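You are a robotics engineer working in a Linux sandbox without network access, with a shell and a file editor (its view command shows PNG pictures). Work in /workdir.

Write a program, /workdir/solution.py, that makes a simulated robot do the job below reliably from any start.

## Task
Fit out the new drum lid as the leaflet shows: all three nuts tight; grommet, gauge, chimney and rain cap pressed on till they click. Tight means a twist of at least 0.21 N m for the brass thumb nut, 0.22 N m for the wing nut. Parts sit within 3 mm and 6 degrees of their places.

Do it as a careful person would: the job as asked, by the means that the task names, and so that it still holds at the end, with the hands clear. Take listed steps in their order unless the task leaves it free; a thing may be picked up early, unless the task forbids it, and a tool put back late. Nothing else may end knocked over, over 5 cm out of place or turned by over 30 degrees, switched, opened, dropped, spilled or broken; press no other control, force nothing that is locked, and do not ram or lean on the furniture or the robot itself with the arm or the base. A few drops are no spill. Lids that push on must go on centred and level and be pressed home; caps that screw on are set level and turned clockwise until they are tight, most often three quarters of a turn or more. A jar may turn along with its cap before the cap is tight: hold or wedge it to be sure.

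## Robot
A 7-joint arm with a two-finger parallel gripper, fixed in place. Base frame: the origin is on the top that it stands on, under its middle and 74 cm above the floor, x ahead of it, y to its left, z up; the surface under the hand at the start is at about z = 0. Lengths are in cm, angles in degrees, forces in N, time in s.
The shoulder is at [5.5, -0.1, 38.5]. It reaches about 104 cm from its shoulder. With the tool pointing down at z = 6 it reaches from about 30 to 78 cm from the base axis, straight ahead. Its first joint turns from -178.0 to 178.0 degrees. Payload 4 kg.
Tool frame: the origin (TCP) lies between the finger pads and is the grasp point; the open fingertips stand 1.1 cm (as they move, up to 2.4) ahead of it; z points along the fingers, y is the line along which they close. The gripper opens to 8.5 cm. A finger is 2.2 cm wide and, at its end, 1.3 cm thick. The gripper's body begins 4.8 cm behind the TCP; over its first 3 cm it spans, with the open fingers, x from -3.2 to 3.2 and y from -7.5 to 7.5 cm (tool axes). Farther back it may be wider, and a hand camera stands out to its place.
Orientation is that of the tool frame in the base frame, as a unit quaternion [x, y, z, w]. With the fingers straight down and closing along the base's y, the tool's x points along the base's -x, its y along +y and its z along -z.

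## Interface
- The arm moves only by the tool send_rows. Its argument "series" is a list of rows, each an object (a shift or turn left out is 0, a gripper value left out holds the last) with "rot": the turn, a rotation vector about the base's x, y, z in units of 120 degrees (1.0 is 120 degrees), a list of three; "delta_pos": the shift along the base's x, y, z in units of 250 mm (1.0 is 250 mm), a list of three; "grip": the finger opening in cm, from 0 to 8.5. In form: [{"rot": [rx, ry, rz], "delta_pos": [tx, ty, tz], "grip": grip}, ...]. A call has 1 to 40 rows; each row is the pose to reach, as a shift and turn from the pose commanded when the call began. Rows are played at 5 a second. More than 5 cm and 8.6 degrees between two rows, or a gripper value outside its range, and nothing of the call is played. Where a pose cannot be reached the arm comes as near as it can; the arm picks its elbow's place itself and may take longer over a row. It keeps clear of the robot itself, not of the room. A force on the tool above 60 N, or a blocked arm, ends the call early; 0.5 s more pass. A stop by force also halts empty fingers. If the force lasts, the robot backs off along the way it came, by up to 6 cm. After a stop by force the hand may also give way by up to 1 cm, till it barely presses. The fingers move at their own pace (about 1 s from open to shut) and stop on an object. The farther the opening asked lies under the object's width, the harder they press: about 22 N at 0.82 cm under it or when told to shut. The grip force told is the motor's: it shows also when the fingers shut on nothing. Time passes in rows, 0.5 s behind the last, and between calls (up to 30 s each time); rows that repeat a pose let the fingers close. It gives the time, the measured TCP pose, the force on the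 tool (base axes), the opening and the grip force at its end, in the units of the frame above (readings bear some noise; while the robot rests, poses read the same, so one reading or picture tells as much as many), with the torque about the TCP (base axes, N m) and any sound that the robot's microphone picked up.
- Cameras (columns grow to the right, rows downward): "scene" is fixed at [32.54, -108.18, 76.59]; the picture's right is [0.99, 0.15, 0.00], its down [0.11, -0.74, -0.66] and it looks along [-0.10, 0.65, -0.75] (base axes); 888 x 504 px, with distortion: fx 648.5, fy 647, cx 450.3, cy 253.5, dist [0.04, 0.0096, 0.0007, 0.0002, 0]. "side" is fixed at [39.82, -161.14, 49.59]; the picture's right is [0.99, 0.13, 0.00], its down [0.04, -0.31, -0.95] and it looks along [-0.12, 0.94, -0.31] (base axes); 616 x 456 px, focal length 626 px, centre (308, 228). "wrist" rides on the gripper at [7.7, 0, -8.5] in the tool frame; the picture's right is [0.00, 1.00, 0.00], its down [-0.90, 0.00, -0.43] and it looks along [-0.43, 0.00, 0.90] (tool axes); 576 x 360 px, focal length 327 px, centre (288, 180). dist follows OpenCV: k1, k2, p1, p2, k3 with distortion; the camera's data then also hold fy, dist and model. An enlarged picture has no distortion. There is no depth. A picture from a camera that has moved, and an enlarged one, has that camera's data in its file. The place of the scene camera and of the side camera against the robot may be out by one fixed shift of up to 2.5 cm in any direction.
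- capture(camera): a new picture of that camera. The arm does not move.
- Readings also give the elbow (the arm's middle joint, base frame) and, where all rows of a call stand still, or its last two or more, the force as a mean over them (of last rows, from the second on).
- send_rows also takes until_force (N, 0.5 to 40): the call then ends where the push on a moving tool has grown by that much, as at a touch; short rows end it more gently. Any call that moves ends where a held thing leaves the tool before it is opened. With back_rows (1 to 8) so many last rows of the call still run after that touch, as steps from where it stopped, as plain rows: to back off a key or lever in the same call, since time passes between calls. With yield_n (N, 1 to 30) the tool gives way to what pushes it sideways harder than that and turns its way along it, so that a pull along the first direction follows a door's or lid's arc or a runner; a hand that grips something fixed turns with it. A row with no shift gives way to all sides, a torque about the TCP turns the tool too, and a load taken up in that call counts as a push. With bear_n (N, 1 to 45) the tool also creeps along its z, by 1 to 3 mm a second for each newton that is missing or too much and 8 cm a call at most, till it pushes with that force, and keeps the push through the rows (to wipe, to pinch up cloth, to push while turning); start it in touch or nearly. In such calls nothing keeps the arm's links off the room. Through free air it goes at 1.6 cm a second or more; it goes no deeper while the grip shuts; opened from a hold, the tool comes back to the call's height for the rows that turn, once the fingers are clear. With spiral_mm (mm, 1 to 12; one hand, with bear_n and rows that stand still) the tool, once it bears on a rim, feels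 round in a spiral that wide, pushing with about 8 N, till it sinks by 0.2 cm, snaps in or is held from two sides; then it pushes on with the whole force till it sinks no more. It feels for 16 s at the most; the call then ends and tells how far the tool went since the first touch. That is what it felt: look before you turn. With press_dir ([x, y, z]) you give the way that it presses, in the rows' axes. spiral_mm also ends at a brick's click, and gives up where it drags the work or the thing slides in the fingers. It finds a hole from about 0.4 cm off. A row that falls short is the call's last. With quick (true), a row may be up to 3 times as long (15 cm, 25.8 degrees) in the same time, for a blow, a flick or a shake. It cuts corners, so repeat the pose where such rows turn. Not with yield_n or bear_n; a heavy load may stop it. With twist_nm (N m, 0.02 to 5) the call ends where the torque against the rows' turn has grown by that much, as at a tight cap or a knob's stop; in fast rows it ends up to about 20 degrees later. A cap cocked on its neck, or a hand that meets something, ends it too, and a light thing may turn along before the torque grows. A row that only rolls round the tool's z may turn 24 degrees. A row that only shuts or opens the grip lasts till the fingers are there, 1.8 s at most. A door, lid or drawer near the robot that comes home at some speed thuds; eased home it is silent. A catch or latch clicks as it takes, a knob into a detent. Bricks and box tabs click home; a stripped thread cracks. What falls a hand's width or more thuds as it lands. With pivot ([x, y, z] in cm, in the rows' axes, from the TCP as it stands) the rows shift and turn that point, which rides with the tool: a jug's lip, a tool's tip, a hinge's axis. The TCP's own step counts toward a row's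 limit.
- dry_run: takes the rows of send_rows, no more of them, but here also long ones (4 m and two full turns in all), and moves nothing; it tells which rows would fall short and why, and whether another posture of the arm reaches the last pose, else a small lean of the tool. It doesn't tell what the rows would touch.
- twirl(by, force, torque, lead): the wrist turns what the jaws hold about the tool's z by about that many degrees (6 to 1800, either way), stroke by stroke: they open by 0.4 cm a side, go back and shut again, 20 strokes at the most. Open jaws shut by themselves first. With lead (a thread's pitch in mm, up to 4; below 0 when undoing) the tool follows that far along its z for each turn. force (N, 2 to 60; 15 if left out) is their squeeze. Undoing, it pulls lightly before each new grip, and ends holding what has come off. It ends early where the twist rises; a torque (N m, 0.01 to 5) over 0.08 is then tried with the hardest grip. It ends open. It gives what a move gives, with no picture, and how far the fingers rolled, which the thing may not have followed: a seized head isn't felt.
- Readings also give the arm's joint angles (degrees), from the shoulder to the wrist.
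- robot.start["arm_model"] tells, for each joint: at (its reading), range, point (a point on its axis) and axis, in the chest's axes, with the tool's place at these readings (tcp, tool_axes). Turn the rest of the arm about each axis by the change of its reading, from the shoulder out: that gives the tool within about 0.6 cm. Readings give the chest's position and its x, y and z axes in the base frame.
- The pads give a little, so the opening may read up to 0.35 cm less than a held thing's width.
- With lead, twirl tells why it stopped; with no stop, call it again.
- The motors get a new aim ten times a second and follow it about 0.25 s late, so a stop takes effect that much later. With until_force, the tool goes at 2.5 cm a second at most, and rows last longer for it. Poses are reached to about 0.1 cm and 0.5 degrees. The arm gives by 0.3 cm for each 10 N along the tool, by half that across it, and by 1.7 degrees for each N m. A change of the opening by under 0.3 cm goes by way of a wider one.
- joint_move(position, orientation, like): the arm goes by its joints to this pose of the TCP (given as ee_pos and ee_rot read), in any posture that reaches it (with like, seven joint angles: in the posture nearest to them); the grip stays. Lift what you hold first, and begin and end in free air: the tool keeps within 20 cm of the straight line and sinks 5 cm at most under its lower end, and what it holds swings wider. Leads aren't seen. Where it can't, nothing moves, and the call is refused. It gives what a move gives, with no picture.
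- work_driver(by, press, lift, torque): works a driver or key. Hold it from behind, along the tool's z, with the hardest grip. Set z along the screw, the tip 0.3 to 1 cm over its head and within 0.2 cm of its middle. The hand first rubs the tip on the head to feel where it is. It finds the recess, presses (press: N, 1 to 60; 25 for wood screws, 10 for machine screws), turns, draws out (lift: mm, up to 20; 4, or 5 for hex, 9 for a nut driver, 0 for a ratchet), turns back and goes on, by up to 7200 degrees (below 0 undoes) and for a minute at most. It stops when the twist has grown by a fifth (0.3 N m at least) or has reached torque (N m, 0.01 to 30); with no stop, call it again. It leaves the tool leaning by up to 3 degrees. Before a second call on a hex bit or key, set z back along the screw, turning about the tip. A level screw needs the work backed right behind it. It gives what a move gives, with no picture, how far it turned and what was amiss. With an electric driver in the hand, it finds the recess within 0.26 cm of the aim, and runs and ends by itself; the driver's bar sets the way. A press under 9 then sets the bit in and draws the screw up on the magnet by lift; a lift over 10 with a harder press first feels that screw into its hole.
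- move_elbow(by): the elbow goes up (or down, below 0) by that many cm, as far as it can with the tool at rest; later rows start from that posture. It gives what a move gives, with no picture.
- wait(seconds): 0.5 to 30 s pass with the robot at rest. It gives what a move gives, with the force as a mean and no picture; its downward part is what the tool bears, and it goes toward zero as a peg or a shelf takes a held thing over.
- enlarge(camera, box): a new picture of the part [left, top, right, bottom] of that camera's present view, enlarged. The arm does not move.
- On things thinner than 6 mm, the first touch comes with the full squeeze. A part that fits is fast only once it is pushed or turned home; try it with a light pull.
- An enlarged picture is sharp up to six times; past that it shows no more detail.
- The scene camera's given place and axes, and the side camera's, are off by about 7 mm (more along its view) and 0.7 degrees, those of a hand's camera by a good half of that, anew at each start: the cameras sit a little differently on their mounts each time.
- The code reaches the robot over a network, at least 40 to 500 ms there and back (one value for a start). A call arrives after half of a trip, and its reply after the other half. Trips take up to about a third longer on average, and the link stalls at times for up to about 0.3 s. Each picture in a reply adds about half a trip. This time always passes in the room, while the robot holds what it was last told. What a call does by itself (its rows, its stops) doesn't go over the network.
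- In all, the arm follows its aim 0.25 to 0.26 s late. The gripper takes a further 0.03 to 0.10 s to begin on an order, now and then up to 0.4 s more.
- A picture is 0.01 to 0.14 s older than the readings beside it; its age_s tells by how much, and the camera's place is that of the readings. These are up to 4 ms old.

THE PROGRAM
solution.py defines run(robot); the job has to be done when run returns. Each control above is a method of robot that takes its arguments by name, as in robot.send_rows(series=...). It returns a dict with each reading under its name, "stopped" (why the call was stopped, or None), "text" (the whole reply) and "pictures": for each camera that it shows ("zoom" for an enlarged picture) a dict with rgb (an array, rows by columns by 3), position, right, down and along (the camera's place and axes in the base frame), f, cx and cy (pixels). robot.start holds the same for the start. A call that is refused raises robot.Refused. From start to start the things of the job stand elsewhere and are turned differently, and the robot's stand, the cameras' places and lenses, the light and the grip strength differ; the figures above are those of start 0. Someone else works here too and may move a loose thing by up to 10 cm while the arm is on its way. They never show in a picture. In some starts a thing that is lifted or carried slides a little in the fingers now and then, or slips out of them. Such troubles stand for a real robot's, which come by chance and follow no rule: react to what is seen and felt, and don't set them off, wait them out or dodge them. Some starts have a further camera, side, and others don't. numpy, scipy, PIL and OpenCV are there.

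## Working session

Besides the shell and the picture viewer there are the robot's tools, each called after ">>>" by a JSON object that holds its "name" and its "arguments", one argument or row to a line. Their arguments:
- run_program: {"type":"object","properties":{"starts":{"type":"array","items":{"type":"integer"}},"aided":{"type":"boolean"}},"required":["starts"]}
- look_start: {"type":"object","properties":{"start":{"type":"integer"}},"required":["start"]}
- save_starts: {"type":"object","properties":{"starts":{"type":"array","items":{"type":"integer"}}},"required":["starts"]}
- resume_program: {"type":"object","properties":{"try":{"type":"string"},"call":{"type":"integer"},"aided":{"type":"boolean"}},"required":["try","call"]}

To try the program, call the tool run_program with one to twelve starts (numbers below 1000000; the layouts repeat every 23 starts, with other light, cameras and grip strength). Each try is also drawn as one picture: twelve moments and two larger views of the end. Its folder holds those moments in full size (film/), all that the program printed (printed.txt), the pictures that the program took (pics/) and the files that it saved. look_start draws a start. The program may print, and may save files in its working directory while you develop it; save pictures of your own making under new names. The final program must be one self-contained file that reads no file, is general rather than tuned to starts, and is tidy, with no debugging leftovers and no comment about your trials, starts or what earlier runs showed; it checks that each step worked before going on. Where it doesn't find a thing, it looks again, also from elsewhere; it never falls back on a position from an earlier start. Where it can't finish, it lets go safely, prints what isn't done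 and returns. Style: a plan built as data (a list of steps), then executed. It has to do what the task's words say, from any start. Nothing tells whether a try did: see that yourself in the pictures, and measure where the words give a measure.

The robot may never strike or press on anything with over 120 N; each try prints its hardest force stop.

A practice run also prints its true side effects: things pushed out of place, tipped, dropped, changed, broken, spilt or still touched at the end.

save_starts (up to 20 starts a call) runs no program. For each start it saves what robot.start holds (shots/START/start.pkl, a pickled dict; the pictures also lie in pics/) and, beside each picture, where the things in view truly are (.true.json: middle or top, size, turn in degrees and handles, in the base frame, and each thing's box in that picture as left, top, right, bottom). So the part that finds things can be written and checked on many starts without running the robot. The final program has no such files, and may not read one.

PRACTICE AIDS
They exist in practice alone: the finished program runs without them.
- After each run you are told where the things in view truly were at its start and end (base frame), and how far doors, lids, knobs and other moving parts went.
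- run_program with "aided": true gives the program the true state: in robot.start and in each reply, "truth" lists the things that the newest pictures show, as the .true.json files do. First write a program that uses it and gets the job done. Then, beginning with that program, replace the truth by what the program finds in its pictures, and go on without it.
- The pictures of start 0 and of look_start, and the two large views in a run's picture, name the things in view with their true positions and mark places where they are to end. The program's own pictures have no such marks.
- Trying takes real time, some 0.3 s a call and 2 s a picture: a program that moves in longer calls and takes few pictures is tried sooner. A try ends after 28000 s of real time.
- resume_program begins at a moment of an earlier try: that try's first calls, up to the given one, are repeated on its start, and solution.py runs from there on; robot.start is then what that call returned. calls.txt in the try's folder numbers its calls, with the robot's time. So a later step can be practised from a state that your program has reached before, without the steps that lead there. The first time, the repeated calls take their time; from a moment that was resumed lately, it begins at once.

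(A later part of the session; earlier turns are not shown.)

```bash
cd /workdir/dev; cat p3_vision.py
```

```text
# ------------------------------------------------------------------ vision

# The share of a thing's outline that a picture has to bear out.
CONVINCING = 0.45
# Hue range (degrees), saturation range and brightness range, the last against the picture's median.
COLOURS = {
    "black": ((-180, 180), (0.0, 0.35), (0.0, 0.9)),
    "steel": ((-180, 180), (0.0, 0.25), (0.0, 9.0)),
    "print": ((-180, 180), (0.0, 0.3), (0.7, 9.0)),
    "wood": ((15, 45), (0.25, 0.7), (0.7, 9.0)),
    "brown": ((-10, 24), (0.2, 0.8), (0.3, 1.5)),
    "brass": ((36, 70), (0.12, 1.0), (0.4, 9.0)),
    "copper": ((12, 34), (0.6, 1.0), (0.5, 9.0)),
    "blue": ((-170, -120), (0.35, 1.0), (0.2, 9.0)),
    "red": ((-15, 14), (0.5, 1.0), (0.4, 9.0)),
}


def sample(image, pixels):
    return cv2.remap(image, pixels.astype(np.float32), None, cv2.INTER_LINEAR)


class Camera:
    """What is learnt about a camera: how it sits on its mount, and its colour cast."""

    def __init__(self):
        self.mount, self.cast = np.zeros(6), np.ones(3, np.float32)


class View:
    """One picture, with the hand's pose and opening if the fingers may show in it."""

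    def __init__(self, picture, camera, hand=None):
        self.camera, self.hand, self.image = camera, hand, np.asarray(picture["rgb"], np.float32)
        axes = np.array([picture["right"], picture["down"], picture["along"]], float).T
        self.nominal = Pose(picture["position"], Rotation.from_matrix(axes).as_matrix())
        self.focal = np.array([picture["f"], picture.get("fy", picture["f"])], float)
        self.centre = np.array([picture["cx"], picture["cy"]], float) - 0.5
        self.barrel = np.array(picture.get("dist", [0, 0]), float)[:2]
        self.brightness = float(np.median(self.image.max(axis=2)))

    @property
    def pose(self):
        return self.nominal @ Pose(self.camera.mount[:3], turn(self.camera.mount[3:]))

    def project(self, points):
        local = self.pose.local(points)
        flat = local[..., :2] / np.maximum(local[..., 2:], 0.1)
        square = np.minimum((flat ** 2).sum(axis=-1, keepdims=True), 1.0)
        return flat * (1 + self.barrel[0] * square + self.barrel[1] * square ** 2) * self.focal + self.centre

    def pixel_size(self, points):
        return np.maximum(self.pose.local(points)[..., 2], 0.1) / self.focal[0]

    def shows(self, points):
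        """Which points lie within the picture and clear of the fingers."""
        pixels = self.project(points)
        seen = ((pixels > 3) & (pixels < np.array(self.image.shape[1::-1]) - 4)).all(axis=-1)
        if self.hand:
            tool, opening = self.hand
            eye, local = tool.local(self.pose.place), tool.local(points)
            for x in (-1.2, 0.0, 1.2):
                share = (eye[0] - x) / np.maximum(eye[0] - local[..., 0], 1e-6)
                _, y, z = np.moveaxis(eye + share[..., None] * (local - eye), -1, 0)
                seen &= (share > 1) | (z > fingertip(opening) + 0.1) | (abs(y) < opening / 2 - 0.05)
        return seen

    def normals(self, points, directions):
        along = unit(self.project(points + 0.01 * directions) - self.project(points))
        return np.stack([-along[:, 1], along[:, 0]], axis=1)

    def coloured(self, rgb, colour):
        """Which of the picture's values have the named colour."""
        hue, saturation, value = np.moveaxis(cv2.cvtColor(rgb / self.camera.cast, cv2.COLOR_RGB2HSV), -1, 0)
        levels = zip((wrap(hue), saturation, value / self.brightness), COLOURS[colour])
        return np.all([(low <= level) & (level <= high) for level, (low, high) in levels], axis=0)

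    def colouring(self, body):
        """The share of the body's area that has its colour."""
        specks = body.pose(body.shape.specks)
        seen = self.shows(specks)
        tinted = self.coloured(sample(self.image, self.project(specks)[None]), body.shape.colour)[0]
        return float((tinted & seen).sum() / max(1, seen.sum()))

    def match(self, body, window, others):
        """For each visible edge point: the point, its normal, the edge found near it and that edge's strength."""
        points, directions = body.outline(self.pose.place, others)
        seen = self.shows(points)
        points, directions = points[seen], directions[seen]
        pixels, normals = self.project(points), self.normals(points, directions)
        if len(points) == 0:
            return points, normals, pixels, np.zeros(0)
        step = np.maximum(window / self.pixel_size(points), 2.0)[:, None] / 8
        across = pixels[:, None] + (step * np.arange(-14, 15))[..., None] * normals[:, None]
        along = (np.maximum(step, 0.7) * normals[:, ::-1] * [1, -1])[:, None]
        strip = np.mean([sample(self.image, across + k * along) for k in (-2, -1, 0, 1, 2)], axis=0)
        blur = max(1.2, 0.6 / float(np.median(step)))
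        slope = ndimage.gaussian_filter1d(strip, blur, axis=1, order=1)
        contrast = length(slope) * blur * 1.45 / (strip.mean(axis=(1, 2))[:, None] + 30)
        before, here, after = contrast[:, 5:-7], contrast[:, 6:-6], contrast[:, 7:-5]
        strength = np.where((here >= before) & (here > after), here ** 2 / (here ** 2 + 0.05 ** 2), 0.0)
        best = (strength * np.exp(-(np.arange(-8, 9) / 8) ** 2)).argmax(axis=1)
        before, here, after, strength = (a[np.arange(len(best)), best] for a in (before, here, after, strength))
        offset = best - 8 + np.clip((before - after) / (2 * (before - 2 * here + after) - 1e-9), -1, 1)
        return points, normals, pixels + offset[:, None] * step * normals, strength


class Patch:
    """A square of a view, laid level: per cell an edge's doubled direction and whether a colour is present."""

    def __init__(self, view, colour, centre, half, grain):
        self.eye, self.z = view.pose.place, centre[2]
        self.grain, self.corner = max(grain, 0.8 * float(view.pixel_size(centre))), centre[:2] - half
        x, y = np.meshgrid(*(low + np.arange(0, 2 * half, self.grain) for low in self.corner))
        points = np.dstack([x, y, np.full_like(x, self.z)])
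        image = sample(cv2.GaussianBlur(view.image, (0, 0), 0.5 * self.grain / view.pixel_size(centre)),
                       view.project(points))
        dx, dy = (cv2.Sobel(np.log(image + 30), -1, *order) / 8 for order in ((1, 0), (0, 1)))
        xx, yy, xy = ((a * b).mean(axis=2) for a, b in ((dx, dx), (dy, dy), (dx, dy)))
        edges = np.dstack([xx - yy, 2 * xy]) / (xx + yy + 0.035 ** 2)[..., None]
        present = view.coloured(image, colour)
        if colour == "print":
            present = 3.0 * present * ndimage.gaussian_filter(length(edges), 3)
        maps = np.dstack([edges, present]) * view.shows(points)[..., None]
        self.maps = cv2.GaussianBlur(maps.astype(np.float32), (0, 0), 0.8)

    def cells(self, points):
        share = (self.eye[2] - self.z) / np.maximum(self.eye[2] - points[..., 2:], 1.0)
        return (self.eye[:2] + (points - self.eye)[..., :2] * share - self.corner) / self.grain

    def blank(self, body):
        """Wipe out the cells in which a known body shows."""
        hull = cv2.convexHull(np.round(self.cells(body.skin())).astype(np.int32))
        cv2.fillConvexPoly(self.maps, hull, (0, 0, 0))
        cv2.polylines(self.maps, [hull], True, (0, 0, 0), 3)

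    def stencil(self, body):
        """The cells in which the body should show, and what each of their channels counts."""
        points, directions = body.outline(self.eye)
        u, v = unit(self.cells(points + 0.01 * directions) - self.cells(points)).T
        specks = body.pose(body.shape.specks)
        weights = np.vstack([np.stack([v * v - u * u, -2 * u * v, 0 * u], axis=1) / (len(points) + 20),
                             np.tile([0, 0, 0.3 / len(specks)], (len(specks), 1))])
        return self.cells(np.vstack([points, specks])), weights

    def score(self, body):
        cells, weights = self.stencil(body)
        return float((sample(self.maps, cells[None])[0] * weights).sum())

    def slide(self, body, reach):
        """Slide the body level by up to reach cm. Gives the best score and the body there."""
        cells, weights = self.stencil(body)
        cells = np.round(cells).astype(int)
        stride = self.grain * (self.eye[2] - body.middle[2]) / (self.eye[2] - self.z)
        margin, low, size = int(np.ceil(reach / stride)), cells.min(axis=0), np.ptp(cells, axis=0) + 1
        template = np.zeros((size[1], size[0], 3), np.float32)
        np.add.at(template, tuple((cells - low).T[::-1]), weights)
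        window = cv2.warpAffine(self.maps, np.float32([[1, 0, margin - low[0]], [0, 1, margin - low[1]]]),
                                tuple(int(n) for n in size + 2 * margin), flags=cv2.INTER_NEAREST)
        _, score, _, spot = cv2.minMaxLoc(cv2.matchTemplate(window, template, cv2.TM_CCORR))
        return score, body.at(body.pose.shifted(at_height((np.array(spot) - margin) * stride, 0)))


def refine(views, body, leeway, others=(), frame=np.eye(3), windows=(0.3, 0.2, 0.12, 0.08, 0.06), mount_leeway=None):
    """Fit the body's pose to the edges in the views. Gives the share of its outline that is borne out, and the body.

    leeway tells how far it may shift along and turn about the frame's axes. With mount_leeway
    the camera's seat on its mount is fitted as well.
    """
    camera, pivot = views[0].camera, body.middle
    mount = camera.mount.copy()
    spread = np.array([*leeway, *(mount_leeway or [0] * 6)], float)
    free = np.flatnonzero(spread)

    def placed(state):
        change = np.zeros(12)
        change[free] = state * spread[free]
        camera.mount = mount + change[6:]
        return body.pose.turned(frame @ change[3:6], pivot).shifted(frame @ change[:3])

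    def misses(state):
        motion = placed(state) @ matched.inverse()
        return np.concatenate([((view.project(motion(points)) - found) * normals).sum(axis=1)
                               for view, (points, normals, found, _) in zip(views, matches)])

    state = np.zeros(len(free))
    for window in windows:
        matched = placed(state)
        matches = [view.match(body.at(matched), window, others) for view in views]
        strength = np.concatenate([match[3] for match in matches])
        if len(strength) < 12:
            return 0.0, body
        size = np.concatenate([view.pixel_size(match[0]) for view, match in zip(views, matches)])
        noise = np.hypot(0.3, 0.015 / size)
        for _ in range(3):
            miss = misses(state)
            slopes = np.stack([misses(state + 1e-4 * e) - miss for e in np.eye(len(state))], axis=1) * 1e4
            tolerance = np.maximum(noise, window / 4 / size)
            weight = strength / (1 + (miss / tolerance) ** 2) / noise ** 2 * min(1.0, 40 * len(views) / len(miss))
            state = state - np.linalg.solve((slopes.T * weight) @ slopes + np.eye(len(state)),
                                            slopes.T @ (weight * miss) + state)
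    quality = np.mean(strength * np.exp(-0.5 * (misses(state) / (1.5 * noise)) ** 2))
    return float(quality), body.at(placed(state))


def resting(shape, axes, support):
    """The shape turned to the axes, with its middle over the support point and its lowest point level with it."""
    lowest = (shape.skin @ axes[2]).min()
    return Body(shape, Pose(support - at_height(axes @ shape.middle, lowest), axes))


def upright_postures(shape):
    step, period = np.clip(60 / shape.size, 5, 20), {DISC: 90, GAUGE: 0}.get(shape, shape.period)
    return [spin(angle) for angle in np.arange(0, period or 1, step)]


def any_postures(shape):
    """The ways a part may stand or, after a fall, lie."""
    upright = upright_postures(shape)
    if shape is BAR:
        return [axes @ pitch(slope) @ turn([roll, 0, 0])
                for axes in upright for slope, roll in [*product((-14, 0, 14), (0, 45, 90, 135)), (90, 0)]]
    twists = {WING_NUT: (0, 60, 90, 120), DISC: (0, 22, 45, 68)}.get(shape, (0,))
    tilts = (20, 40, 65, 90) if shape.reversible else (20, 40, 65, 90, 112, 135, 160, 180)
    return upright + [spin(heading) @ pitch(tilt) @ spin(twist) for tilt in tilts for twist in twists
                      for heading in np.linspace(0, 360, 1 + int(20 * np.sin(np.radians(tilt))), endpoint=False)]


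def scan(view, shape, postures, centre, radius, grain, ground=None, known=()):
    """The likeliest places and postures of the shape resting within the radius of the centre, best first."""
    patch = Patch(view, shape.colour, centre + UP * min(shape.high[2], 5.0), radius + shape.size, grain)
    for body in known:
        if body.shape not in (LID, BOARD):
            patch.blank(body)
    height = view.pose.place[2] - centre[2]
    count = int(np.ceil(radius / max(2.0, 3 * grain * height / shape.high[2], 0.25 * shape.size)))
    offsets = (2 * np.arange(count) + 1 - count) * radius / count
    anchors = np.array([centre + [x, y, 0] for x in offsets for y in offsets])
    if ground:
        anchors[:, 2] = ground.height(anchors)
    finds = [patch.slide(resting(shape, axes, anchor), radius / count + grain)
             for anchor in anchors if view.shows(anchor) or count < 3 for axes in postures]
    finds = spread_out(finds, 60, 60 if count < 3 else 15)
    return [body for _, body in ranked([patch.slide(body, 4 * grain) for _, body in finds])]


def ranked(finds):
    return sorted(finds, key=lambda find: -find[0])


def spread_out(finds, count, each):
    """So many of the best finds, with no more than each of them at one place."""
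    kept = []
    for score, body in ranked(finds):
        if sum(length(body.middle - other.middle) < min(0.7 * body.shape.size, 4.0) for _, other in kept) < each:
            kept.append((score, body))
        if len(kept) == count:
            break
    return kept


def alike(a, b):
    """Whether two poses of a shape are nearly the same."""
    return (length(a.middle - b.middle) < 0.3 * a.shape.size
            and angle_between(a.pose.axes[:, 2], b.pose.axes[:, 2]) < 15
            and (a.shape not in (BAR, WING_NUT) or abs(a.pose.axes[:, 0] @ b.pose.axes[:, 0]) > 0.96))


def credit(views, body, others):
    """How much a fit counts: less for a body that is largely hidden or of the wrong colour, nothing for a known one."""
    if any(shape is body.shape and length(pose(shape.middle) - body.middle) < 1.0
           for other in others for shape, pose in other.pieces()):
        return 0.0
    shown = max(view.shows(body.outline(view.pose.place, others)[0]).sum() / len(body.outline(view.pose.place)[0])
                for view in views)
    tinted = max(view.colouring(body) for view in views)
    return min(1.0, shown / 0.75) ** 2 * min(1.0, 0.3 + 3 * tinted)


def polish(views, body, others, window):
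    """Fit a body whose pose is roughly known. One that is about level is taken as level unless that fits worse."""
    windows, twist = np.geomspace(window, 0.06, 6), 10 if body.shape.period else 0
    fits = [refine(views, body, [0.6, 0.6, 0.6, 10, 10, twist], others, body.pose.axes, windows)]
    start = min(body, fits[0][1], key=lambda body: abs(wrap(body.pose.tilt, 180)))
    if abs(wrap(start.pose.tilt, 180)) < 25:
        level = start.at(start.pose.levelled(start.middle))
        quality, level = refine(views, level, [0.6, 0.6, 0.6, 0, 0, twist], others, windows=windows)
        fits.append((1.1 * quality, level))
    return ranked([(quality * credit(views, fit, others), fit) for quality, fit in fits])[0]


def pin_down(views, guesses, ground, others, grain, keep, each):
    """Settle the height of the guesses, which stem from the first view, fit the best few to both views and rank them."""
    eye, raised, tried = views[0].pose.place, [], []
    for guess in guesses:
        if len(tried) == 5 * keep or any(alike(guess, earlier) for earlier in tried):
            continue
        tried.append(guess)
        first, second = (Patch(view, guess.shape.colour, guess.middle, guess.shape.size + 3, grain) for view in views)
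        ray, floor = (eye - guess.middle) / (eye - guess.middle)[2], guess.lowest[2]
        along = [guess.at(guess.pose.shifted(ray * rise)) for rise in np.arange(-floor, max(6.0 - floor, 2.0), 0.3)]
        score, body = ranked([(second.score(body) - 0.005 * length(body.middle - guess.middle), body)
                              for body in [guess, *along] if body is guess or not ground.buries(body)])[0]
        raised.append((score + first.score(body), body))
    fits = [polish(views, body, others, 4 * grain) for _, body in spread_out(raised, keep, each)]
    return ranked([(0.0 if ground.buries(body) else quality, body) for quality, body in fits])


def seek(views, shape, postures, centre, radius, ground, others, keep, hunches=()):
    """Scan one view and, if nothing convincing turns up there, the other. Gives the fitted finds, best first."""
    finds, grain = [], np.clip(0.035 * shape.size, 0.1, 0.2) if len(postures) > 50 else 0.1
    for pair in (views, views[::-1]):
        guesses = scan(pair[0], shape, postures, centre, radius, grain, ground, others)
        finds = ranked(finds + pin_down(pair, [*hunches, *guesses], ground, others, 0.1, keep, 3))
        if finds[0][0] > CONVINCING:
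            break
    return finds


def orient(views, body):
    """Turn a round body about its axis till its marks agree best with the views."""
    patches = [Patch(view, body.shape.colour, body.middle, body.shape.size, 0.04) for view in views]
    twins = [body.at(body.pose.spun(angle)) for angle in range(0, 360, 3)]
    return max(twins, key=lambda twin: sum(patch.score(twin) for patch in patches))


def place_tab(views, disc):
    """Tell by its tab how the disc is turned; if no tab shows, it lies upside down."""
    faces = [disc.pose, disc.pose.flipped(0.3)]
    poses = [face.spun(angle) for face in faces if face.tilt < 110 for angle in (0, 90, 180, 270)]
    quality, tab = ranked([refine(views, Body(TAB, pose), [0.02] * 3 + [0] * 3, [disc.at(pose)], windows=(0.1, 0.06))
                           for pose in poses])[0]
    return disc.at(tab.pose if quality > 0.14 else max(faces, key=lambda face: face.tilt))


def place_stem(views, body):
    """Tell by its stem which way up the body is; if no stem shows, it is underneath."""
    stem, head, feigned = STEMS[body.shape]

    def support(twin):
        quality = refine(views, Body(stem, twin.pose), [0.05] * 3 + [0] * 3, [twin], windows=(0.15, 0.1, 0.06))[0]
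        return max(quality, feigned if twin.pose.tilt < 50 else 0.0)
    return max(body, body.at(body.pose.flipped(2 * head)), key=support)


def place_mouth(views, cap):
    """A cap that lies open side up has much the same outline as an upright one, but its mouth shows."""
    overturned = cap.at(cap.pose.levelled(cap.middle)).overturned()
    twins = [cap.at(overturned.turned(at_height(lean, 0), cap.middle)) for lean in around(22, range(0, 360, 60))]
    quality, twin = ranked([polish(views, twin, (), 0.4) for twin in twins])[0]
    return twin if quality > CONVINCING and twin.pose.tilt > 90 > cap.pose.tilt else cap


def recognise(views, guess, others):
    """Polish a guess and, where its outline leaves that open, find out which way up it is and how it is turned."""
    quality, body = polish(views, guess, others, 0.4)
    closer_looks = {DISC: [place_tab], GAUGE: [place_stem, orient], WING_NUT: [orient], THUMB_NUT: [place_stem],
                    GROMMET: [place_stem], RAIN_CAP: [place_mouth]}
    for closer_look in closer_looks.get(body.shape, ()) if quality > 0.3 else ():
        again, body = polish(views, closer_look(views, body), others, 0.15)
        quality = max(quality, again)
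    return quality, body
```

```bash
cd /workdir/dev; cat p4_arm.py
```

```text
# ------------------------------------------------------------------ the arm

WIDE_OPEN = 8.5
NO_LOAD = np.zeros((0, 3))


def cuboids(boxes, step):
    """Points on the faces of boxes, given by their x, y and z ranges, and of their mirror images across y = 0."""
    faces = []
    for box in boxes:
        ticks = [np.linspace(low, high, int((high - low) / step) + 2) for low, high in box]
        for k in range(3):
            faces.append(np.stack(np.meshgrid(*ticks[:k], box[k], *ticks[k + 1:]), axis=-1).reshape(-1, 3))
    return np.vstack([*faces, np.vstack(faces) * [1, -1, 1]])


@lru_cache
def hand_model(opening):
    """Points on the fingers, and on the linkage, palm, camera and wrist, in the tool frame."""
    tip, inner = fingertip(opening), opening / 2
    fingers = cuboids([((-1.1, 1.1), (inner, inner + 1.3), (tip - 2.0, tip)),
                       ((-1.1, 1.1), (inner, inner + 2.2), (tip - 4.5, tip - 2.0))], 0.4)
    bulk = cuboids([((-2.0, 2.0), (0, max(inner + 3.5, 6.0)), (-4.8, tip - 4.5)),
                    ((-3.2, 3.2), (0, 7.5), (-7.8, -4.8)),
                    ((-4.7, 9.5), (0, 4.7), (-12.0, -7.3)),
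                    ((-4.7, 4.7), (0, 4.7), (-36.0, -12.0))], 1.5)
    return fingers, bulk


class Relief:
    """How high things stand over each spot of the table, with their outlines grown by a little, more or much."""
    CELL, COUNT = 0.2, 700

    def __init__(self, bodies):
        self.corner = bodies[0].pose.place[:2] - self.CELL * self.COUNT / 2
        heights = np.zeros((self.COUNT, self.COUNT), np.float32)
        for body in bodies:
            skin = body.skin()
            np.maximum.at(heights, self.cells(skin), skin[:, 2].astype(np.float32))
        self.maps = [cv2.dilate(heights, cv2.getStructuringElement(cv2.MORPH_ELLIPSE, (n, n))) for n in (3, 11, 27)]

    def cells(self, points):
        return tuple(np.clip((points[..., :2] - self.corner) / self.CELL, 0, self.COUNT - 1).astype(int).T)

    def height(self, points, growth=0):
        return self.maps[growth][self.cells(points)]

    def gap(self, points, growth=0):
        return float((points[:, 2] - self.height(points, growth)).min())

    def room(self, points):
        """For points at one height, how far it is from each to where the surface is at another."""
        return self.CELL * ndimage.distance_transform_edt(abs(self.maps[0] - points[0, 2]) < 0.1)[self.cells(points)]

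    def buries(self, body):
        specks = body.pose(body.shape.specks)
        return np.mean(specks[:, 2] < self.height(specks) - 0.3) > 0.15

    def clearances(self, tool, opening):
        """How much lower the fingers, and the rest of the hand, could go without touching."""
        fingers, bulk = hand_model(opening)
        return self.gap(tool(fingers)), self.gap(tool(bulk), 1) - 0.4

    def headroom(self, tool, opening, load=NO_LOAD):
        """How far the hand has to rise before it may travel."""
        return max(0.0, 2.0 - self.gap(tool(np.vstack([*hand_model(opening), load])), 2))


class Arm:
    """Moves, forces and pictures. pose is the tool's pose as measured, aim the one last commanded."""

    def __init__(self, robot):
        self.robot, self.state = robot, dict(robot.start)
        self.clicks = 0          # joints heard to snap shut, less those heard to pop open
        self.holding, self.load, self.empty_below = False, NO_LOAD, 0.0
        model, chest = robot.start["arm_model"], robot.start["chest position"]
        _, self.shoulder, _, elbow, _, wrist, _ = np.add(model["point"], chest)
        self.links = length(np.diff([self.shoulder, elbow, wrist, np.add(model["tcp"], chest)], axis=0))
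        self.camera = Camera()
        self.sight = View(robot.start["pictures"]["wrist"], self.camera)
        self.eye, self.aim = self.pose.inverse() @ self.sight.nominal, self.pose

    @property
    def pose(self):
        return Pose(self.state["ee_pos"], Rotation.from_quat(self.state["ee_rot"]).as_matrix())

    @property
    def opening(self):
        return float(np.clip(round(self.state["grip_width"], 1), 0.0, WIDE_OPEN))

    @property
    def clicked(self):
        return self.clicks > 0

    def azimuth(self, point):
        return bearing(point - self.shoulder)

    def posture(self, tool):
        """With the elbow up: the wrist's distance from the shoulder, and its twist, bend and roll."""
        upper, fore, hand = self.links
        wrist = tool.place - hand * tool.axes[:, 2] - self.shoulder
        span, side = length(wrist), unit(np.cross(UP, wrist))
        along = np.clip((upper ** 2 + span ** 2 - fore ** 2) / (2 * span), -upper, upper)
        forearm = unit(wrist) * (span - along) - np.cross(unit(wrist), side) * np.sqrt(upper ** 2 - along ** 2)
        hinge = unit(np.cross(forearm, tool.axes[:, 2]))
        roll = bearing([-hinge @ tool.axes[:, 1], hinge @ tool.axes[:, 0]])
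        return span, angle_between(hinge, side), angle_between(forearm, tool.axes[:, 2]), roll

    def strain(self, tool):
        """How awkward a pose is for the arm; infinite if it is out of reach."""
        span, twist, bend, roll = self.posture(tool)
        if not 26.3 < span < 71.5 or twist > 110 or not 4 < bend < 110 or abs(roll) > 150:
            return np.inf
        excess = [(29 - span) / 2, (span - 69.5) / 2, (twist - 70) / 30, (18 - bend) / 10, (bend - 95) / 10, (abs(roll) - 90) / 40]
        return float(np.maximum(excess, 0).sum())

    def act(self, control, **arguments):
        """Use a control. Gives the reason why it stopped, if it did."""
        try:
            reply = getattr(self.robot, control)(**arguments)
        except self.robot.Refused as refusal:
            raise Trouble(f"a move was refused: {refusal}") from refusal
        self.state.update(reply)
        heard = str(reply.get("heard", ""))
        self.clicks += heard.count("snap") - heard.count("pop")
        self.aim, stopped = self.pose, reply["stopped"] or ""
        if self.holding and ("left the tool" in stopped or self.opening < self.empty_below):
            self.holding, self.load = False, NO_LOAD
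            raise Trouble("the part slipped out of the fingers")
        if any("out of reach" in key for key in reply):
            raise Trouble("a pose was out of reach")
        return stopped

    def follow(self, poses, grip=None, **limit):
        """Go through the poses. Tells whether the limit on force or twist ended the move."""
        for first in range(0, len(poses), 40):
            batch = poses[first:first + 40]
            rows = [{"delta_pos": ((pose.place - self.aim.place) / 25).tolist(),
                     "rot": (rotvec_of(pose.axes @ self.aim.axes.T) / 120).tolist(),
                     **({} if grip is None else {"grip": float(grip)})} for pose in batch]
            stopped = self.act("send_rows", series=rows, **limit)
            if stopped and not limit:
                raise Trouble(f"the arm was stopped: {stopped}")
            if stopped:
                return True
            self.aim = batch[-1].blended(self.pose, 0.25)
        return False

    def move(self, goal, step=3.0, grip=None):
        self.follow([*self.aim.towards(goal, step), goal], grip)

    def settle(self, goal):
        """Move to a near pose and correct what is left over."""
        for _ in range(4):
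            self.move(goal, 1.0)
            if length((self.pose.place - goal.place)[:2]) < 0.06:
                return

    def feel(self, goal, step, force):
        """Move straight to the goal or to a touch. Tells whether it was a touch."""
        way = unit(goal.place - self.aim.place)
        touched = self.follow([*self.aim.towards(goal, step), goal], until_force=force)
        if touched:
            self.aim = goal.shifted(way * ((self.pose.place - goal.place) @ way))
        return touched

    def twist(self, angle, step, torque=None):
        """Roll the hand clockwise about its own axis. Tells whether the twist rose by the torque."""
        start, count = self.aim, int(np.ceil(abs(angle) / step))
        poses = [start.spun(angle * k / count) for k in range(1, count + 1)]
        stopped = self.follow(poses, **({"twist_nm": torque} if torque else {}))
        if stopped:
            self.aim = Pose(start.place, self.pose.axes)
        return stopped

    def force(self):
        self.follow([self.aim] * 3)
        return np.array(self.state["mean force"])

    @property
    def torque(self):
        """The torque with which the hand twists clockwise."""
        return -float(self.pose.axes[:, 2] @ self.state["wrist_torque"])

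    def grip(self, opening):
        self.holding, self.load = False, NO_LOAD
        self.follow([self.aim] * 2, grip=min(opening, WIDE_OPEN))

    def hold(self, load):
        """Note that the fingers hold something, given as points in the tool frame."""
        self.holding, self.load, self.empty_below = True, load, min(0.5, self.opening / 3)

    def route(self, start, goal):
        """Poses from start to goal along which the wrist stays within its range of roll."""
        ends = []
        for pose, roll in ((start, self.state["joint angles"][6]), (goal, self.posture(goal)[3])):
            lean = swing(-UP, pose.axes[:, 2])
            yaw = bearing(turn(-lean) @ pose.axes[:, 0]) - self.azimuth(pose.place)
            ends.append([*pose.place, *lean, roll + wrap(yaw - roll)])
        change = np.diff(ends, axis=0)[0]
        count = int(max(length(change[:3]) / 2.9, (length(change[3:6]) + abs(change[6]) + length(change[:2])) / 7)) + 2
        return [Pose(state[:3], turn(state[3:6]) @ tool_axes(state[6] + self.azimuth(state[:3])))
                for state in np.linspace(*ends, count)]

    def travel(self, goal, relief, grip=None):
        """Rise, cross over everything that is in the way and come down to the goal."""
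        poses, openings = self.route(self.aim, goal), {self.opening, self.opening if grip is None else grip}
        heights = np.array([pose.place[2] + max(relief.headroom(pose, opening, self.load) for opening in openings)
                            for pose in poses])
        heights = np.minimum(np.maximum.accumulate(heights), np.maximum.accumulate(heights[::-1])[::-1])
        index = np.arange(len(poses))
        heights = (heights - 2.5 * abs(index - index[:, None])).max(axis=1)
        way = [Pose(at_height(pose.place, z), pose.axes) for pose, z in zip(poses, heights)]
        if heights[0] > self.aim.place[2] + 0.3:
            self.follow(self.aim.towards(way[0], 3.0))
        way = [self.aim, *way[1:], way[-1], goal]
        self.follow([*(pose for a, b in zip(way, way[1:]) for pose in a.towards(b, 4.0)), goal], grip)

    def picture(self, point=None, half=0.0):
        """The hand camera's view, or an enlarged view that reaches half cm each way from the point."""
        if point is None:
            picture = self.robot.capture(camera="wrist")["pictures"]["wrist"]
        else:
            self.sight.nominal = self.pose @ self.eye
            size = np.array(self.sight.image.shape[1::-1], float)
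            span = size * np.clip(2 * half / self.sight.pixel_size(point) / size[1], 1 / 6, 1.0)
            corner = np.clip(self.sight.project(point) - span / 2, 0, size - span)
            box = [int(v) for v in (*corner, *(corner + span))]
            picture = self.robot.enlarge(camera="wrist", box=box)["pictures"]["zoom"]
        return View(picture, self.camera, (self.pose, self.opening))
```

```bash
cd /workdir/dev; cat p5_job.py
```

```text
# ------------------------------------------------------------------ the workbench

# How far behind the leaflet's middle the hand may go; beyond that is the wall.
WALL = 7.0
# Where in the picture a point is to show, as the tangents of its angles to the right and downwards.
CENTRED, CLOSE_UP, OVERVIEW = [(0, 0)], [(-0.2, 0), (0.2, 0)], [(-0.14, -0.12), (0.14, -0.12)]
PLAINEST_FIRST = [RAIN_CAP, BAR, DISC, GAUGE, GROMMET, THUMB_NUT, WASHER, CHIMNEY, WING_NUT, SPACER]


class Bench:
    """What is known of the things on the table, and the ways to look at them."""

    def __init__(self, arm):
        self.arm, self.lid, self.board, self.leaflet = arm, None, None, None
        self.holders, self.loose, self.leaflet_margin = [], [], 2.0

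    def bodies(self, but=None):
        return [self.lid, *(part for part in self.loose if part is not but and part.pose)]

    def scenery(self, but=None):
        return [*self.bodies(but), self.board, self.leaflet]

    def relief(self, but=None):
        margin = self.leaflet.at(self.leaflet.pose @ Pose([0, -self.leaflet_margin, 0]))
        return Relief([*self.scenery(but), *self.holders, margin])

    def ground(self):
        return Relief([Body(LID_BLANK, self.lid.pose), self.board])

    def fit(self, part, seat):
        """From now on the part belongs to the lid."""
        self.loose.remove(part)
        part.pose = Pose(seat, spin(part.pose.yaw - self.lid.pose.yaw))
        self.lid.fitted.append(part)

    def unfit(self):
        """The part fitted last is loose again."""
        part = self.lid.fitted.pop()
        part.pose = self.lid.pose @ part.pose
        self.loose.append(part)
        return part

    def near_wall(self, tool):
        return self.leaflet.pose.local(tool(hand_model(WIDE_OPEN)[1]))[:, 1].max() > WALL

    def stances(self, point, distance, relief, spots, heading):
        """The handiest tool poses from which the camera sees the point at these spots of its picture."""
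        options = []
        for yaw in range(-60, 61, 20):
            for lean in range(-25, 46, 5):
                axes = tool_axes(self.arm.azimuth(point) + heading + yaw, lean)
                poses = [Pose(point - axes @ self.arm.eye(np.array([*spot, 1]) * distance), axes) for spot in spots]
                cost = abs(yaw) / 40 + abs(lean - 12) / 30 + max(self.arm.strain(pose) for pose in poses)
                options.append((cost, poses))
        for cost, poses in sorted(options, key=lambda option: option[0]):
            if cost < np.inf and not any(relief.headroom(pose, WIDE_OPEN, self.arm.load) or self.near_wall(pose)
                                         for pose in poses):
                return poses
        if distance < 50:
            return self.stances(point, distance + 5, relief, spots, heading)
        raise NoRoom("there is no room to look from")

    def look(self, point, distance, spots, half=None, heading=0.0):
        """A view of the point for each of the spots, enlarged if half is given."""
        relief, views = self.relief(), []
        poses = self.stances(point, distance, relief, spots, heading)
        for pose in sorted(poses, key=lambda pose: length(pose.place - self.arm.pose.place)):
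            self.arm.travel(pose, relief, None if self.arm.holding else WIDE_OPEN)
            views.append(self.arm.picture(point, half) if half else self.arm.picture())
        return views

    def survey(self, shapes):
        """Get the lay of the table from the scene camera, then measure it with the hand camera."""
        scene = View(self.arm.robot.start["pictures"]["scene"], Camera())
        for _ in range(3):
            self.lid = scan(scene, LID_BLANK, [np.eye(3)], at_height(self.arm.pose.place, 0), 60, 0.5)[0]
            hint = self.lid.pose.place
            self.board = scan(scene, BOARD, upright_postures(BOARD), hint, 45, 0.5)[0]
            self.leaflet = scan(scene, LEAFLET, upright_postures(LEAFLET)[::2], hint, 45, 0.7)[0]
            if self.find_lid():
                break
            scene = View(self.arm.robot.capture(camera="scene")["pictures"]["scene"], Camera())
        else:
            raise Impasse("the lid was not found")
        views = self.calibrate()
        for body in (self.board, self.leaflet):
            body.pose = body.pose.shifted(self.lid.pose.place - hint)
        overview = self.look(self.board.middle, 43, OVERVIEW)
        self.measure_leaflet(views + overview)
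        self.take_stock(shapes, overview)

    def find_lid(self):
        """Look for the lid from well above where it is thought to be. Tells whether it was found."""
        centre = at_height(self.lid.pose.place, 0)
        view, = self.look(centre + UP * LID_TOP, 33, CENTRED)
        lid = Body(LID)
        lid.fitted = self.lid.fitted
        patch = Patch(view, LID.colour, centre + UP * LID_TOP, 32, 0.2)
        score, lid = ranked([patch.slide(lid.at(Pose(centre, spin(yaw))), 13) for yaw in range(0, 360, 3)])[0]
        if score > 0.4:
            self.lid = refine([view], lid, [1, 1, 0, 0, 0, 3], windows=(1.0, 0.6, 0.3, 0.2))[1]
        return score > 0.4

    def calibrate(self):
        """Learn the hand camera's seat and colour cast from views of the lid. Gives the views."""
        top = self.lid.pose(UP * LID_TOP)
        views = [self.look(top, distance, CENTRED, heading=heading)[0]
                 for heading, distance in ((0, 33), (-70, 33), (0, 21), (70, 33))]
        self.lid = refine(views, self.lid, [1, 1, 0.03, 0, 0, 3], mount_leeway=[0.5] * 6,
                          windows=(1.0, 0.7, 0.5, 0.3, 0.2, 0.12, 0.1))[1]
        paint = views[0].project(self.lid.pose(ring(11.5, LID_TOP)[:, :3]))
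        grey = np.median(sample(views[0].image, paint[None])[0], axis=0)
        self.arm.camera.cast = (grey / grey.mean()).astype(np.float32)
        return views

    def measure_leaflet(self, views):
        """Fit the leaflet's edges; if that succeeds, the hand may go closer to it."""
        guesses = [self.leaflet.at(self.leaflet.pose @ Pose([x, y, 0], spin(yaw)))
                   for x, y, yaw in product((-3, 0, 3), (-2, 0, 2), (-3, 3))]
        quality, leaflet = ranked([refine(views, guess, [2, 2, 0, 0, 0, 4], windows=(2.0, 1.4, 1.0, 0.6, 0.3, 0.2))
                                   for guess in guesses])[0]
        if quality > CONVINCING:
            self.leaflet, self.leaflet_margin = leaflet, 0.4

    def take_stock(self, shapes, views):
        """Find the board and the parts on it, with a closer look for any part that is not plain to see."""
        board = scan(views[0], BOARD, upright_postures(BOARD), self.board.pose.place, 8, 0.3)[0]
        self.board = refine(views, board, [1, 1, 0, 0, 0, 3], windows=(1.0, 0.6, 0.3, 0.15))[1]
        for shape in sorted(shapes, key=PLAINEST_FIRST.index):
            finds = seek(views, shape, upright_postures(shape), self.board.pose(UP * 1.5), 20,
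                         self.ground(), self.bodies(), 5)
            quality, part = finds[0]
            if quality < CONVINCING:
                part = Body(shape)
                with suppress(Impasse):
                    self.locate(part, [guess for _, guess in spread_out(finds, 3, 1)])
            self.loose.append(part)
            if part.pose and shape in HOLDERS and part.pose.place[2] > 0.8 and part.pose.tilt < 10:
                self.holders.append(Body(HOLDERS[shape], part.pose.levelled(part.middle)))

    def follow_lid(self, views, others=()):
        """Bring the lid's pose up to date. Tells whether the views bear it out."""
        quality, lid = refine(views, self.lid, [0.4, 0.4, 0, 0, 0, 2], others, windows=(0.6, 0.4, 0.25, 0.15, 0.1, 0.07))
        if quality > 0.35:
            self.lid = lid
        return quality > 0.35

    def inspect(self, part, guess):
        """Take a close look at a guess. If the part is there, note its pose and give the views."""
        shape, others, ground = part.shape, self.bodies(but=part), self.ground()
        views = self.look(guess.middle, max(22.0, 1.8 * shape.size), CLOSE_UP, 0.6 * shape.size + 1.5)
        quality, found = recognise(views, guess, others)
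        if quality < CONVINCING + 0.1:
            foot = at_height(guess.middle, guess.lowest[2])
            grain = max(0.06, 0.015 * shape.size)
            guesses = scan(views[0], shape, any_postures(shape), foot, 2.0, grain, known=others)
            rival = pin_down(views, guesses, ground, others, grain, 6, 6)[0][1]
            quality, found = ranked([(quality, found), recognise(views, rival, others)])[0]
        taken = any(length(found.middle - other.middle) < 1.0 for other in others[1:])
        if quality < CONVINCING or taken or ground.buries(found):
            return None
        if shape.reversible and found.pose.axes[:, 2] @ guess.pose.axes[:, 2] < 0:
            found.pose = found.overturned()
        skin = found.skin()
        sunk = (ground.height(skin) - skin[:, 2])[skin[:, 2] < found.lowest[2] + 0.1]
        part.pose = found.pose.raised(sunk[sunk < 0.35].max(initial=0.0))
        return views

    def locate(self, part, guesses=(), hunches=()):
        """Measure where the part is; if it is not where it was, seek it. Gives close views."""
        last = part.middle if part.pose else self.board.middle
        if part.pose and part.lowest[2] < self.relief(but=part).height(last, 1) + 1.5:
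            guesses = [part.at(part.pose)]
        for guess in chain(guesses, self.search(part, last, [part.at(pose) for pose in hunches])):
            with suppress(NoRoom):
                views = self.inspect(part, guess)
                if views:
                    return views
        raise Impasse("the part was not found")

    def search(self, part, last, hunches):
        """Look around where the part was last, then in ever wider circles. Yields guesses that deserve a close look."""
        part.pose, ground = None, self.ground()
        middle = (self.lid.middle + self.board.middle) / 2
        places = sorted([self.lid.middle, middle, self.board.middle], key=lambda place: length(place - last))
        outskirts = self.leaflet.pose.local([at_height(place, 0) for place in around(28, range(0, 360, 45), middle)])
        outskirts[:, 1] = np.minimum(outskirts[:, 1], -10.0)
        places += sorted(self.leaflet.pose(outskirts), key=lambda place: length(place - last))
        for place, distance, radius in [(last, 34, 14), *((place, 40, 17) for place in places)]:
            centre, finds = at_height(place, ground.height(place)), []
            with suppress(NoRoom):
                finds = seek(self.look(centre, distance, OVERVIEW), part.shape, any_postures(part.shape), centre, radius,
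                             ground, self.scenery(), 6, hunches)
            yield from (guess for quality, guess in spread_out(finds, 2, 1) if quality > 0.3)
            if place is last and hunches and length((hunches[-1].middle - last)[:2]) < radius:
                yield hunches[-1]


# ------------------------------------------------------------------ grasps

@dataclass(frozen=True)
class Grip:
    """Where the pads take a part: its width there, the height on its axis, and how far the tips may go past that."""
    width: float
    height: float
    depth: float
    cost: float = 0.0
    headings: tuple = ()


GRIPS = {
    SPACER: [Grip(1.8, 1.4, 0.3), Grip(1.8, 2.0, 0.3, 2.0)],
    BAR: [Grip(2.6, 0.8, 0.6, 0.0, (0, 180))],
    THUMB_NUT: [Grip(2.85, 0.95, 0.6)],
    DISC: [Grip(7.4, 0.15, 0.35)],
    WASHER: [Grip(2.2, 0.2, 0.35)],
    WING_NUT: [Grip(1.45, 0.8, 0.6, 0.0, (0, 180)), Grip(3.8, 1.45, 0.7, 1.0, (90, 270))],
    GROMMET: [Grip(2.6, 1.4, 0.4), Grip(2.6, 1.65, 0.3, 2.0)],
    GAUGE: [Grip(4.6, 5.5, 0.7), Grip(0.36, 2.8, 0.6, 2.0)],
    CHIMNEY: [Grip(4.4, 5.0, 1.2), Grip(4.4, 2.5, 1.2, 4.0)],
    RAIN_CAP: [Grip(5.6, 2.3, 1.5)],
}
# The tilts at which a part may be let go: it stays so, or it falls upright.
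RESTING_TILTS = {SPACER: (0, 25, 90), BAR: (0, 45, 90), THUMB_NUT: (0, 30, 90), DISC: (0, 35, 68), WASHER: (0, 40),
                 WING_NUT: (0, 20, 32, 90), GROMMET: (49, 90), GAUGE: (66, 90), CHIMNEY: (0, 20, 90), RAIN_CAP: (0, 30, 90)}
LEANS = [0, *(sign * lean for lean in (4, 8, 12, 16, 20, 25, *range(30, 180, 6)) for sign in (-1, 1)), 180]
STEEPEST_SLANT = 52
GAPE = 1.4


@dataclass
class Grasp:
    """A way to take a part that lies at a pose: hand is the tool's pose in the part's frame.

    A pinch takes the part anyhow, only to move it to where there is more room.
    """
    pose: Pose
    hand: Pose
    grip: Grip
    cost: float
    pinch: bool
    shallow: bool = False

    @property
    def opening(self):
        return min(self.grip.width + GAPE, WIDE_OPEN)

    def variants(self):
        """The same grasp going more or less deep, with the middle of the pads or with their sides."""
        return [replace(self, hand=self.hand @ Pose([slide, 0, self.grip.depth * share]),
                        cost=self.cost + 3 * (1 - share) + 3 * abs(slide) + 25 * (self.pinch and bite < 0.2),
                        shallow=share < 1 and bite < 0.3)
                for slide in (0.0, -0.75, 0.75) for share in (1.0, 0.7, 0.4, 0.15)
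                for bite in [self.grip.depth * share]]


def slant(axes):
    return math.degrees(math.acos(min(1.0, max(-1.0, -axes[2, 2]))))


class Planner:
    """Chooses how to take a part so that it can also be put where it is wanted."""

    def __init__(self, bench, part, tried):
        self.arm, self.bench, self.part, self.tried = bench.arm, bench, part, tried
        self.relief, self.emptied, self.efforts = bench.relief(), bench.relief(but=part), {}
        self.grasps = sorted([*self.square_grasps(), *self.pinches()], key=lambda grasp: grasp.cost)

    def grasp(self, pose, anchor, axes, grip, cost, pinch=False):
        """A grasp with the fingertips at the anchor. Each earlier attempt with the fingers there adds to its cost."""
        hand = Pose(anchor - axes[:, 2] * fingertip(grip.width), axes)
        tool = pose @ hand
        repeats = sum(length(tool.place - other.place) < 2.5 and abs(tool.axes[:, 1] @ other.axes[:, 1]) > 0.9
                      for other in self.tried)
        return Grasp(pose, hand, grip, cost + grip.cost + self.arm.strain(tool) + slant(tool.axes) / 15 + 3 * repeats, pinch)

    def square_grasps(self):
        """Grasps across the part's axis, in which the pads line it up."""
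        shape, poses = self.part.shape, [self.part.pose]
        if self.part.reversible:
            poses.append(self.part.overturned())
        for pose, grip in product(poses, GRIPS[shape]):
            level = bearing(pose.axes[2]) if 2 < pose.tilt < 178 else 0.0
            for heading, lean in product(grip.headings or level + np.arange(0, 360, 15), LEANS):
                axes = tool_axes(heading, lean)
                slope = abs(pose.axes[2] @ axes[:, 1])
                if slant(pose.axes @ axes) < STEEPEST_SLANT and slope < 0.45:
                    yield self.grasp(pose, UP * grip.height, axes, grip, 5 * slope)

    def pinches(self):
        """Grasps from all sides; best are those in which the pads meet the part opposite each other."""
        pose, skin = self.part.pose, self.part.skin()
        first = bearing(pose.axes[:, 0 if self.part.shape is BAR else 2])
        for heading in first + np.arange(0, 360, 22.5):
            frame = Pose(self.part.middle, spin(heading))
            band = frame.local(skin)
            band = band[abs(band[:, 0]) < 1.1]
            ends = [band[side * band[:, 1] > (side * band[:, 1]).max() - 0.05].mean(axis=0) for side in (-1, 1)]
            skew, width, _ = abs(ends[1] - ends[0])
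            anchor = pose.local(frame(at_height(np.mean(ends, axis=0), min(end[2] for end in ends))))
            grip = Grip(width, 0.0, min(0.4 * np.ptp(band[:, 2]), 1.2), 6.0)
            for lean in range(-48, 49, 8) if width < WIDE_OPEN - 1.2 and skew < 0.6 * width else ():
                yield self.grasp(pose, anchor, pose.axes.T @ tool_axes(heading, lean), grip, 30 * skew / width, True)

    def effort(self, grasp, pose, relief, slack=0.0):
        """What it costs to have the hand on the part at this pose and to rise from there; infinite if it cannot be.

        The fingers may land up to slack too early, where the part can fall the rest of the way,
        and as a last resort a little earlier still.
        """
        tool = pose @ grasp.hand
        key = (relief, slack, grasp.opening, *np.rint(50 * np.append(tool.place, tool.axes)))
        if key not in self.efforts:
            fingers, bulk = np.minimum(relief.clearances(tool, grasp.opening),
                                       self.emptied.clearances(tool, grasp.grip.width)) + 0.05
            self.efforts[key] = np.inf
            if fingers > -slack - 0.3 and bulk > -min(slack, 0.3):
                rise = self.emptied.headroom(tool, grasp.opening, grasp.hand.local(self.part.shape.specks))
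                strain = max(self.arm.strain(tool), self.arm.strain(tool.raised(rise + 1.0)))
                self.efforts[key] = strain + 4 * max(0.0, -0.3 - fingers) + 120 * (fingers < -slack)
        return self.efforts[key]

    def best(self, targets, slack, limit):
        """The cheapest pair of a grasp and one of the (extra cost, pose) targets offered for it, or None."""
        best = None
        for approach in self.grasps:
            offers = [(extra + slant(pose.axes @ approach.hand.axes) / 15 + 1.5 * length((pose.axes - approach.pose.axes).ravel()) / 8 ** 0.5, pose)
                      for extra, pose in (targets(approach) if approach.cost < limit else ())
                      if slant(pose.axes @ approach.hand.axes) < STEEPEST_SLANT]
            for grasp in approach.variants() if offers else ():
                for extra, pose in offers:
                    cost = grasp.cost + extra
                    if cost < limit:
                        cost += self.effort(grasp, grasp.pose, self.relief) / 2
                    if cost < limit:
                        cost += self.effort(grasp, pose, self.emptied, slack)
                    if cost < limit:
                        best, limit = (grasp, pose), cost
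        return best

    def direct(self, goal, turns, slack, limit):
        """Straight to the goal, turned about its axis by one of the (extra cost, angle) turns."""
        targets = [(extra, goal.spun(angle)) for extra, angle in turns]
        return self.best(lambda grasp: () if grasp.pinch else targets, slack, limit)

    def free_spots(self):
        """The spots of the board with the most room around them."""
        grid = self.bench.board.pose([(x, y, 1.0) for x in range(-11, 12) for y in range(-13, 14)])
        spots = []
        for room, spot in ranked(zip(self.relief.room(grid), grid)):
            if room > self.part.shape.size / 2 + 0.6 and all(length(spot - other) > 3.5 for other in spots):
                spots.append(spot)
        return spots[:5]

    def stations(self):
        """Where the part may be put down and which way its top may point, with the cost of a steep grasp from there."""
        if self.part.shape is BAR:
            return [(0.0, holder.pose.place, holder.pose.yaw + side)
                    for holder in self.bench.holders if holder.shape is HOLDERS[BAR] for side in range(0, 360, 90)]
        stations = []
        for spot, side in product(self.free_spots(), range(90, 271, 45)):
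            top = self.arm.azimuth(spot) + side
            axes = tool_axes(top + 180, 45)
            tool = Pose(spot + UP * 1.3 - 2.2 * axes[:, 2], axes)
            blocked = min(self.emptied.clearances(tool, min(self.part.shape.size + GAPE, 6.0))) < 0
            stations.append((8.0 if blocked else min(self.arm.strain(tool), 8.0), spot, top))
        return stations

    @cached_property
    def layover(self):
        """To a free spot on the board, as upright as can be and else so that it is easy to take again."""
        shape, stations = self.part.shape, self.stations()

        def targets(grasp):
            jaws = grasp.hand.axes[:, 1]
            hinge = bearing(jaws if abs(jaws[2]) < 0.2 else np.cross(grasp.pose.axes[2], UP))
            tilted = [pitch(sign * tilt) @ spin(90 - hinge) for tilt in RESTING_TILTS[shape] for sign in (-1, 1)]
            for axes in [grasp.pose.axes, *tilted]:
                tilt = Pose(axes=axes).tilt
                facing = bearing(axes[:, 2] if 5 < tilt < 175 else -(axes @ grasp.hand.axes)[:, 0])
                for cost, spot, top in stations if slant(axes @ grasp.hand.axes) < STEEPEST_SLANT else ():
                    yield tilt / 4 + cost * (tilt > 45), resting(shape, spin(top - facing) @ axes, spot).pose
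        return self.best(targets, 1.0, np.inf)
```

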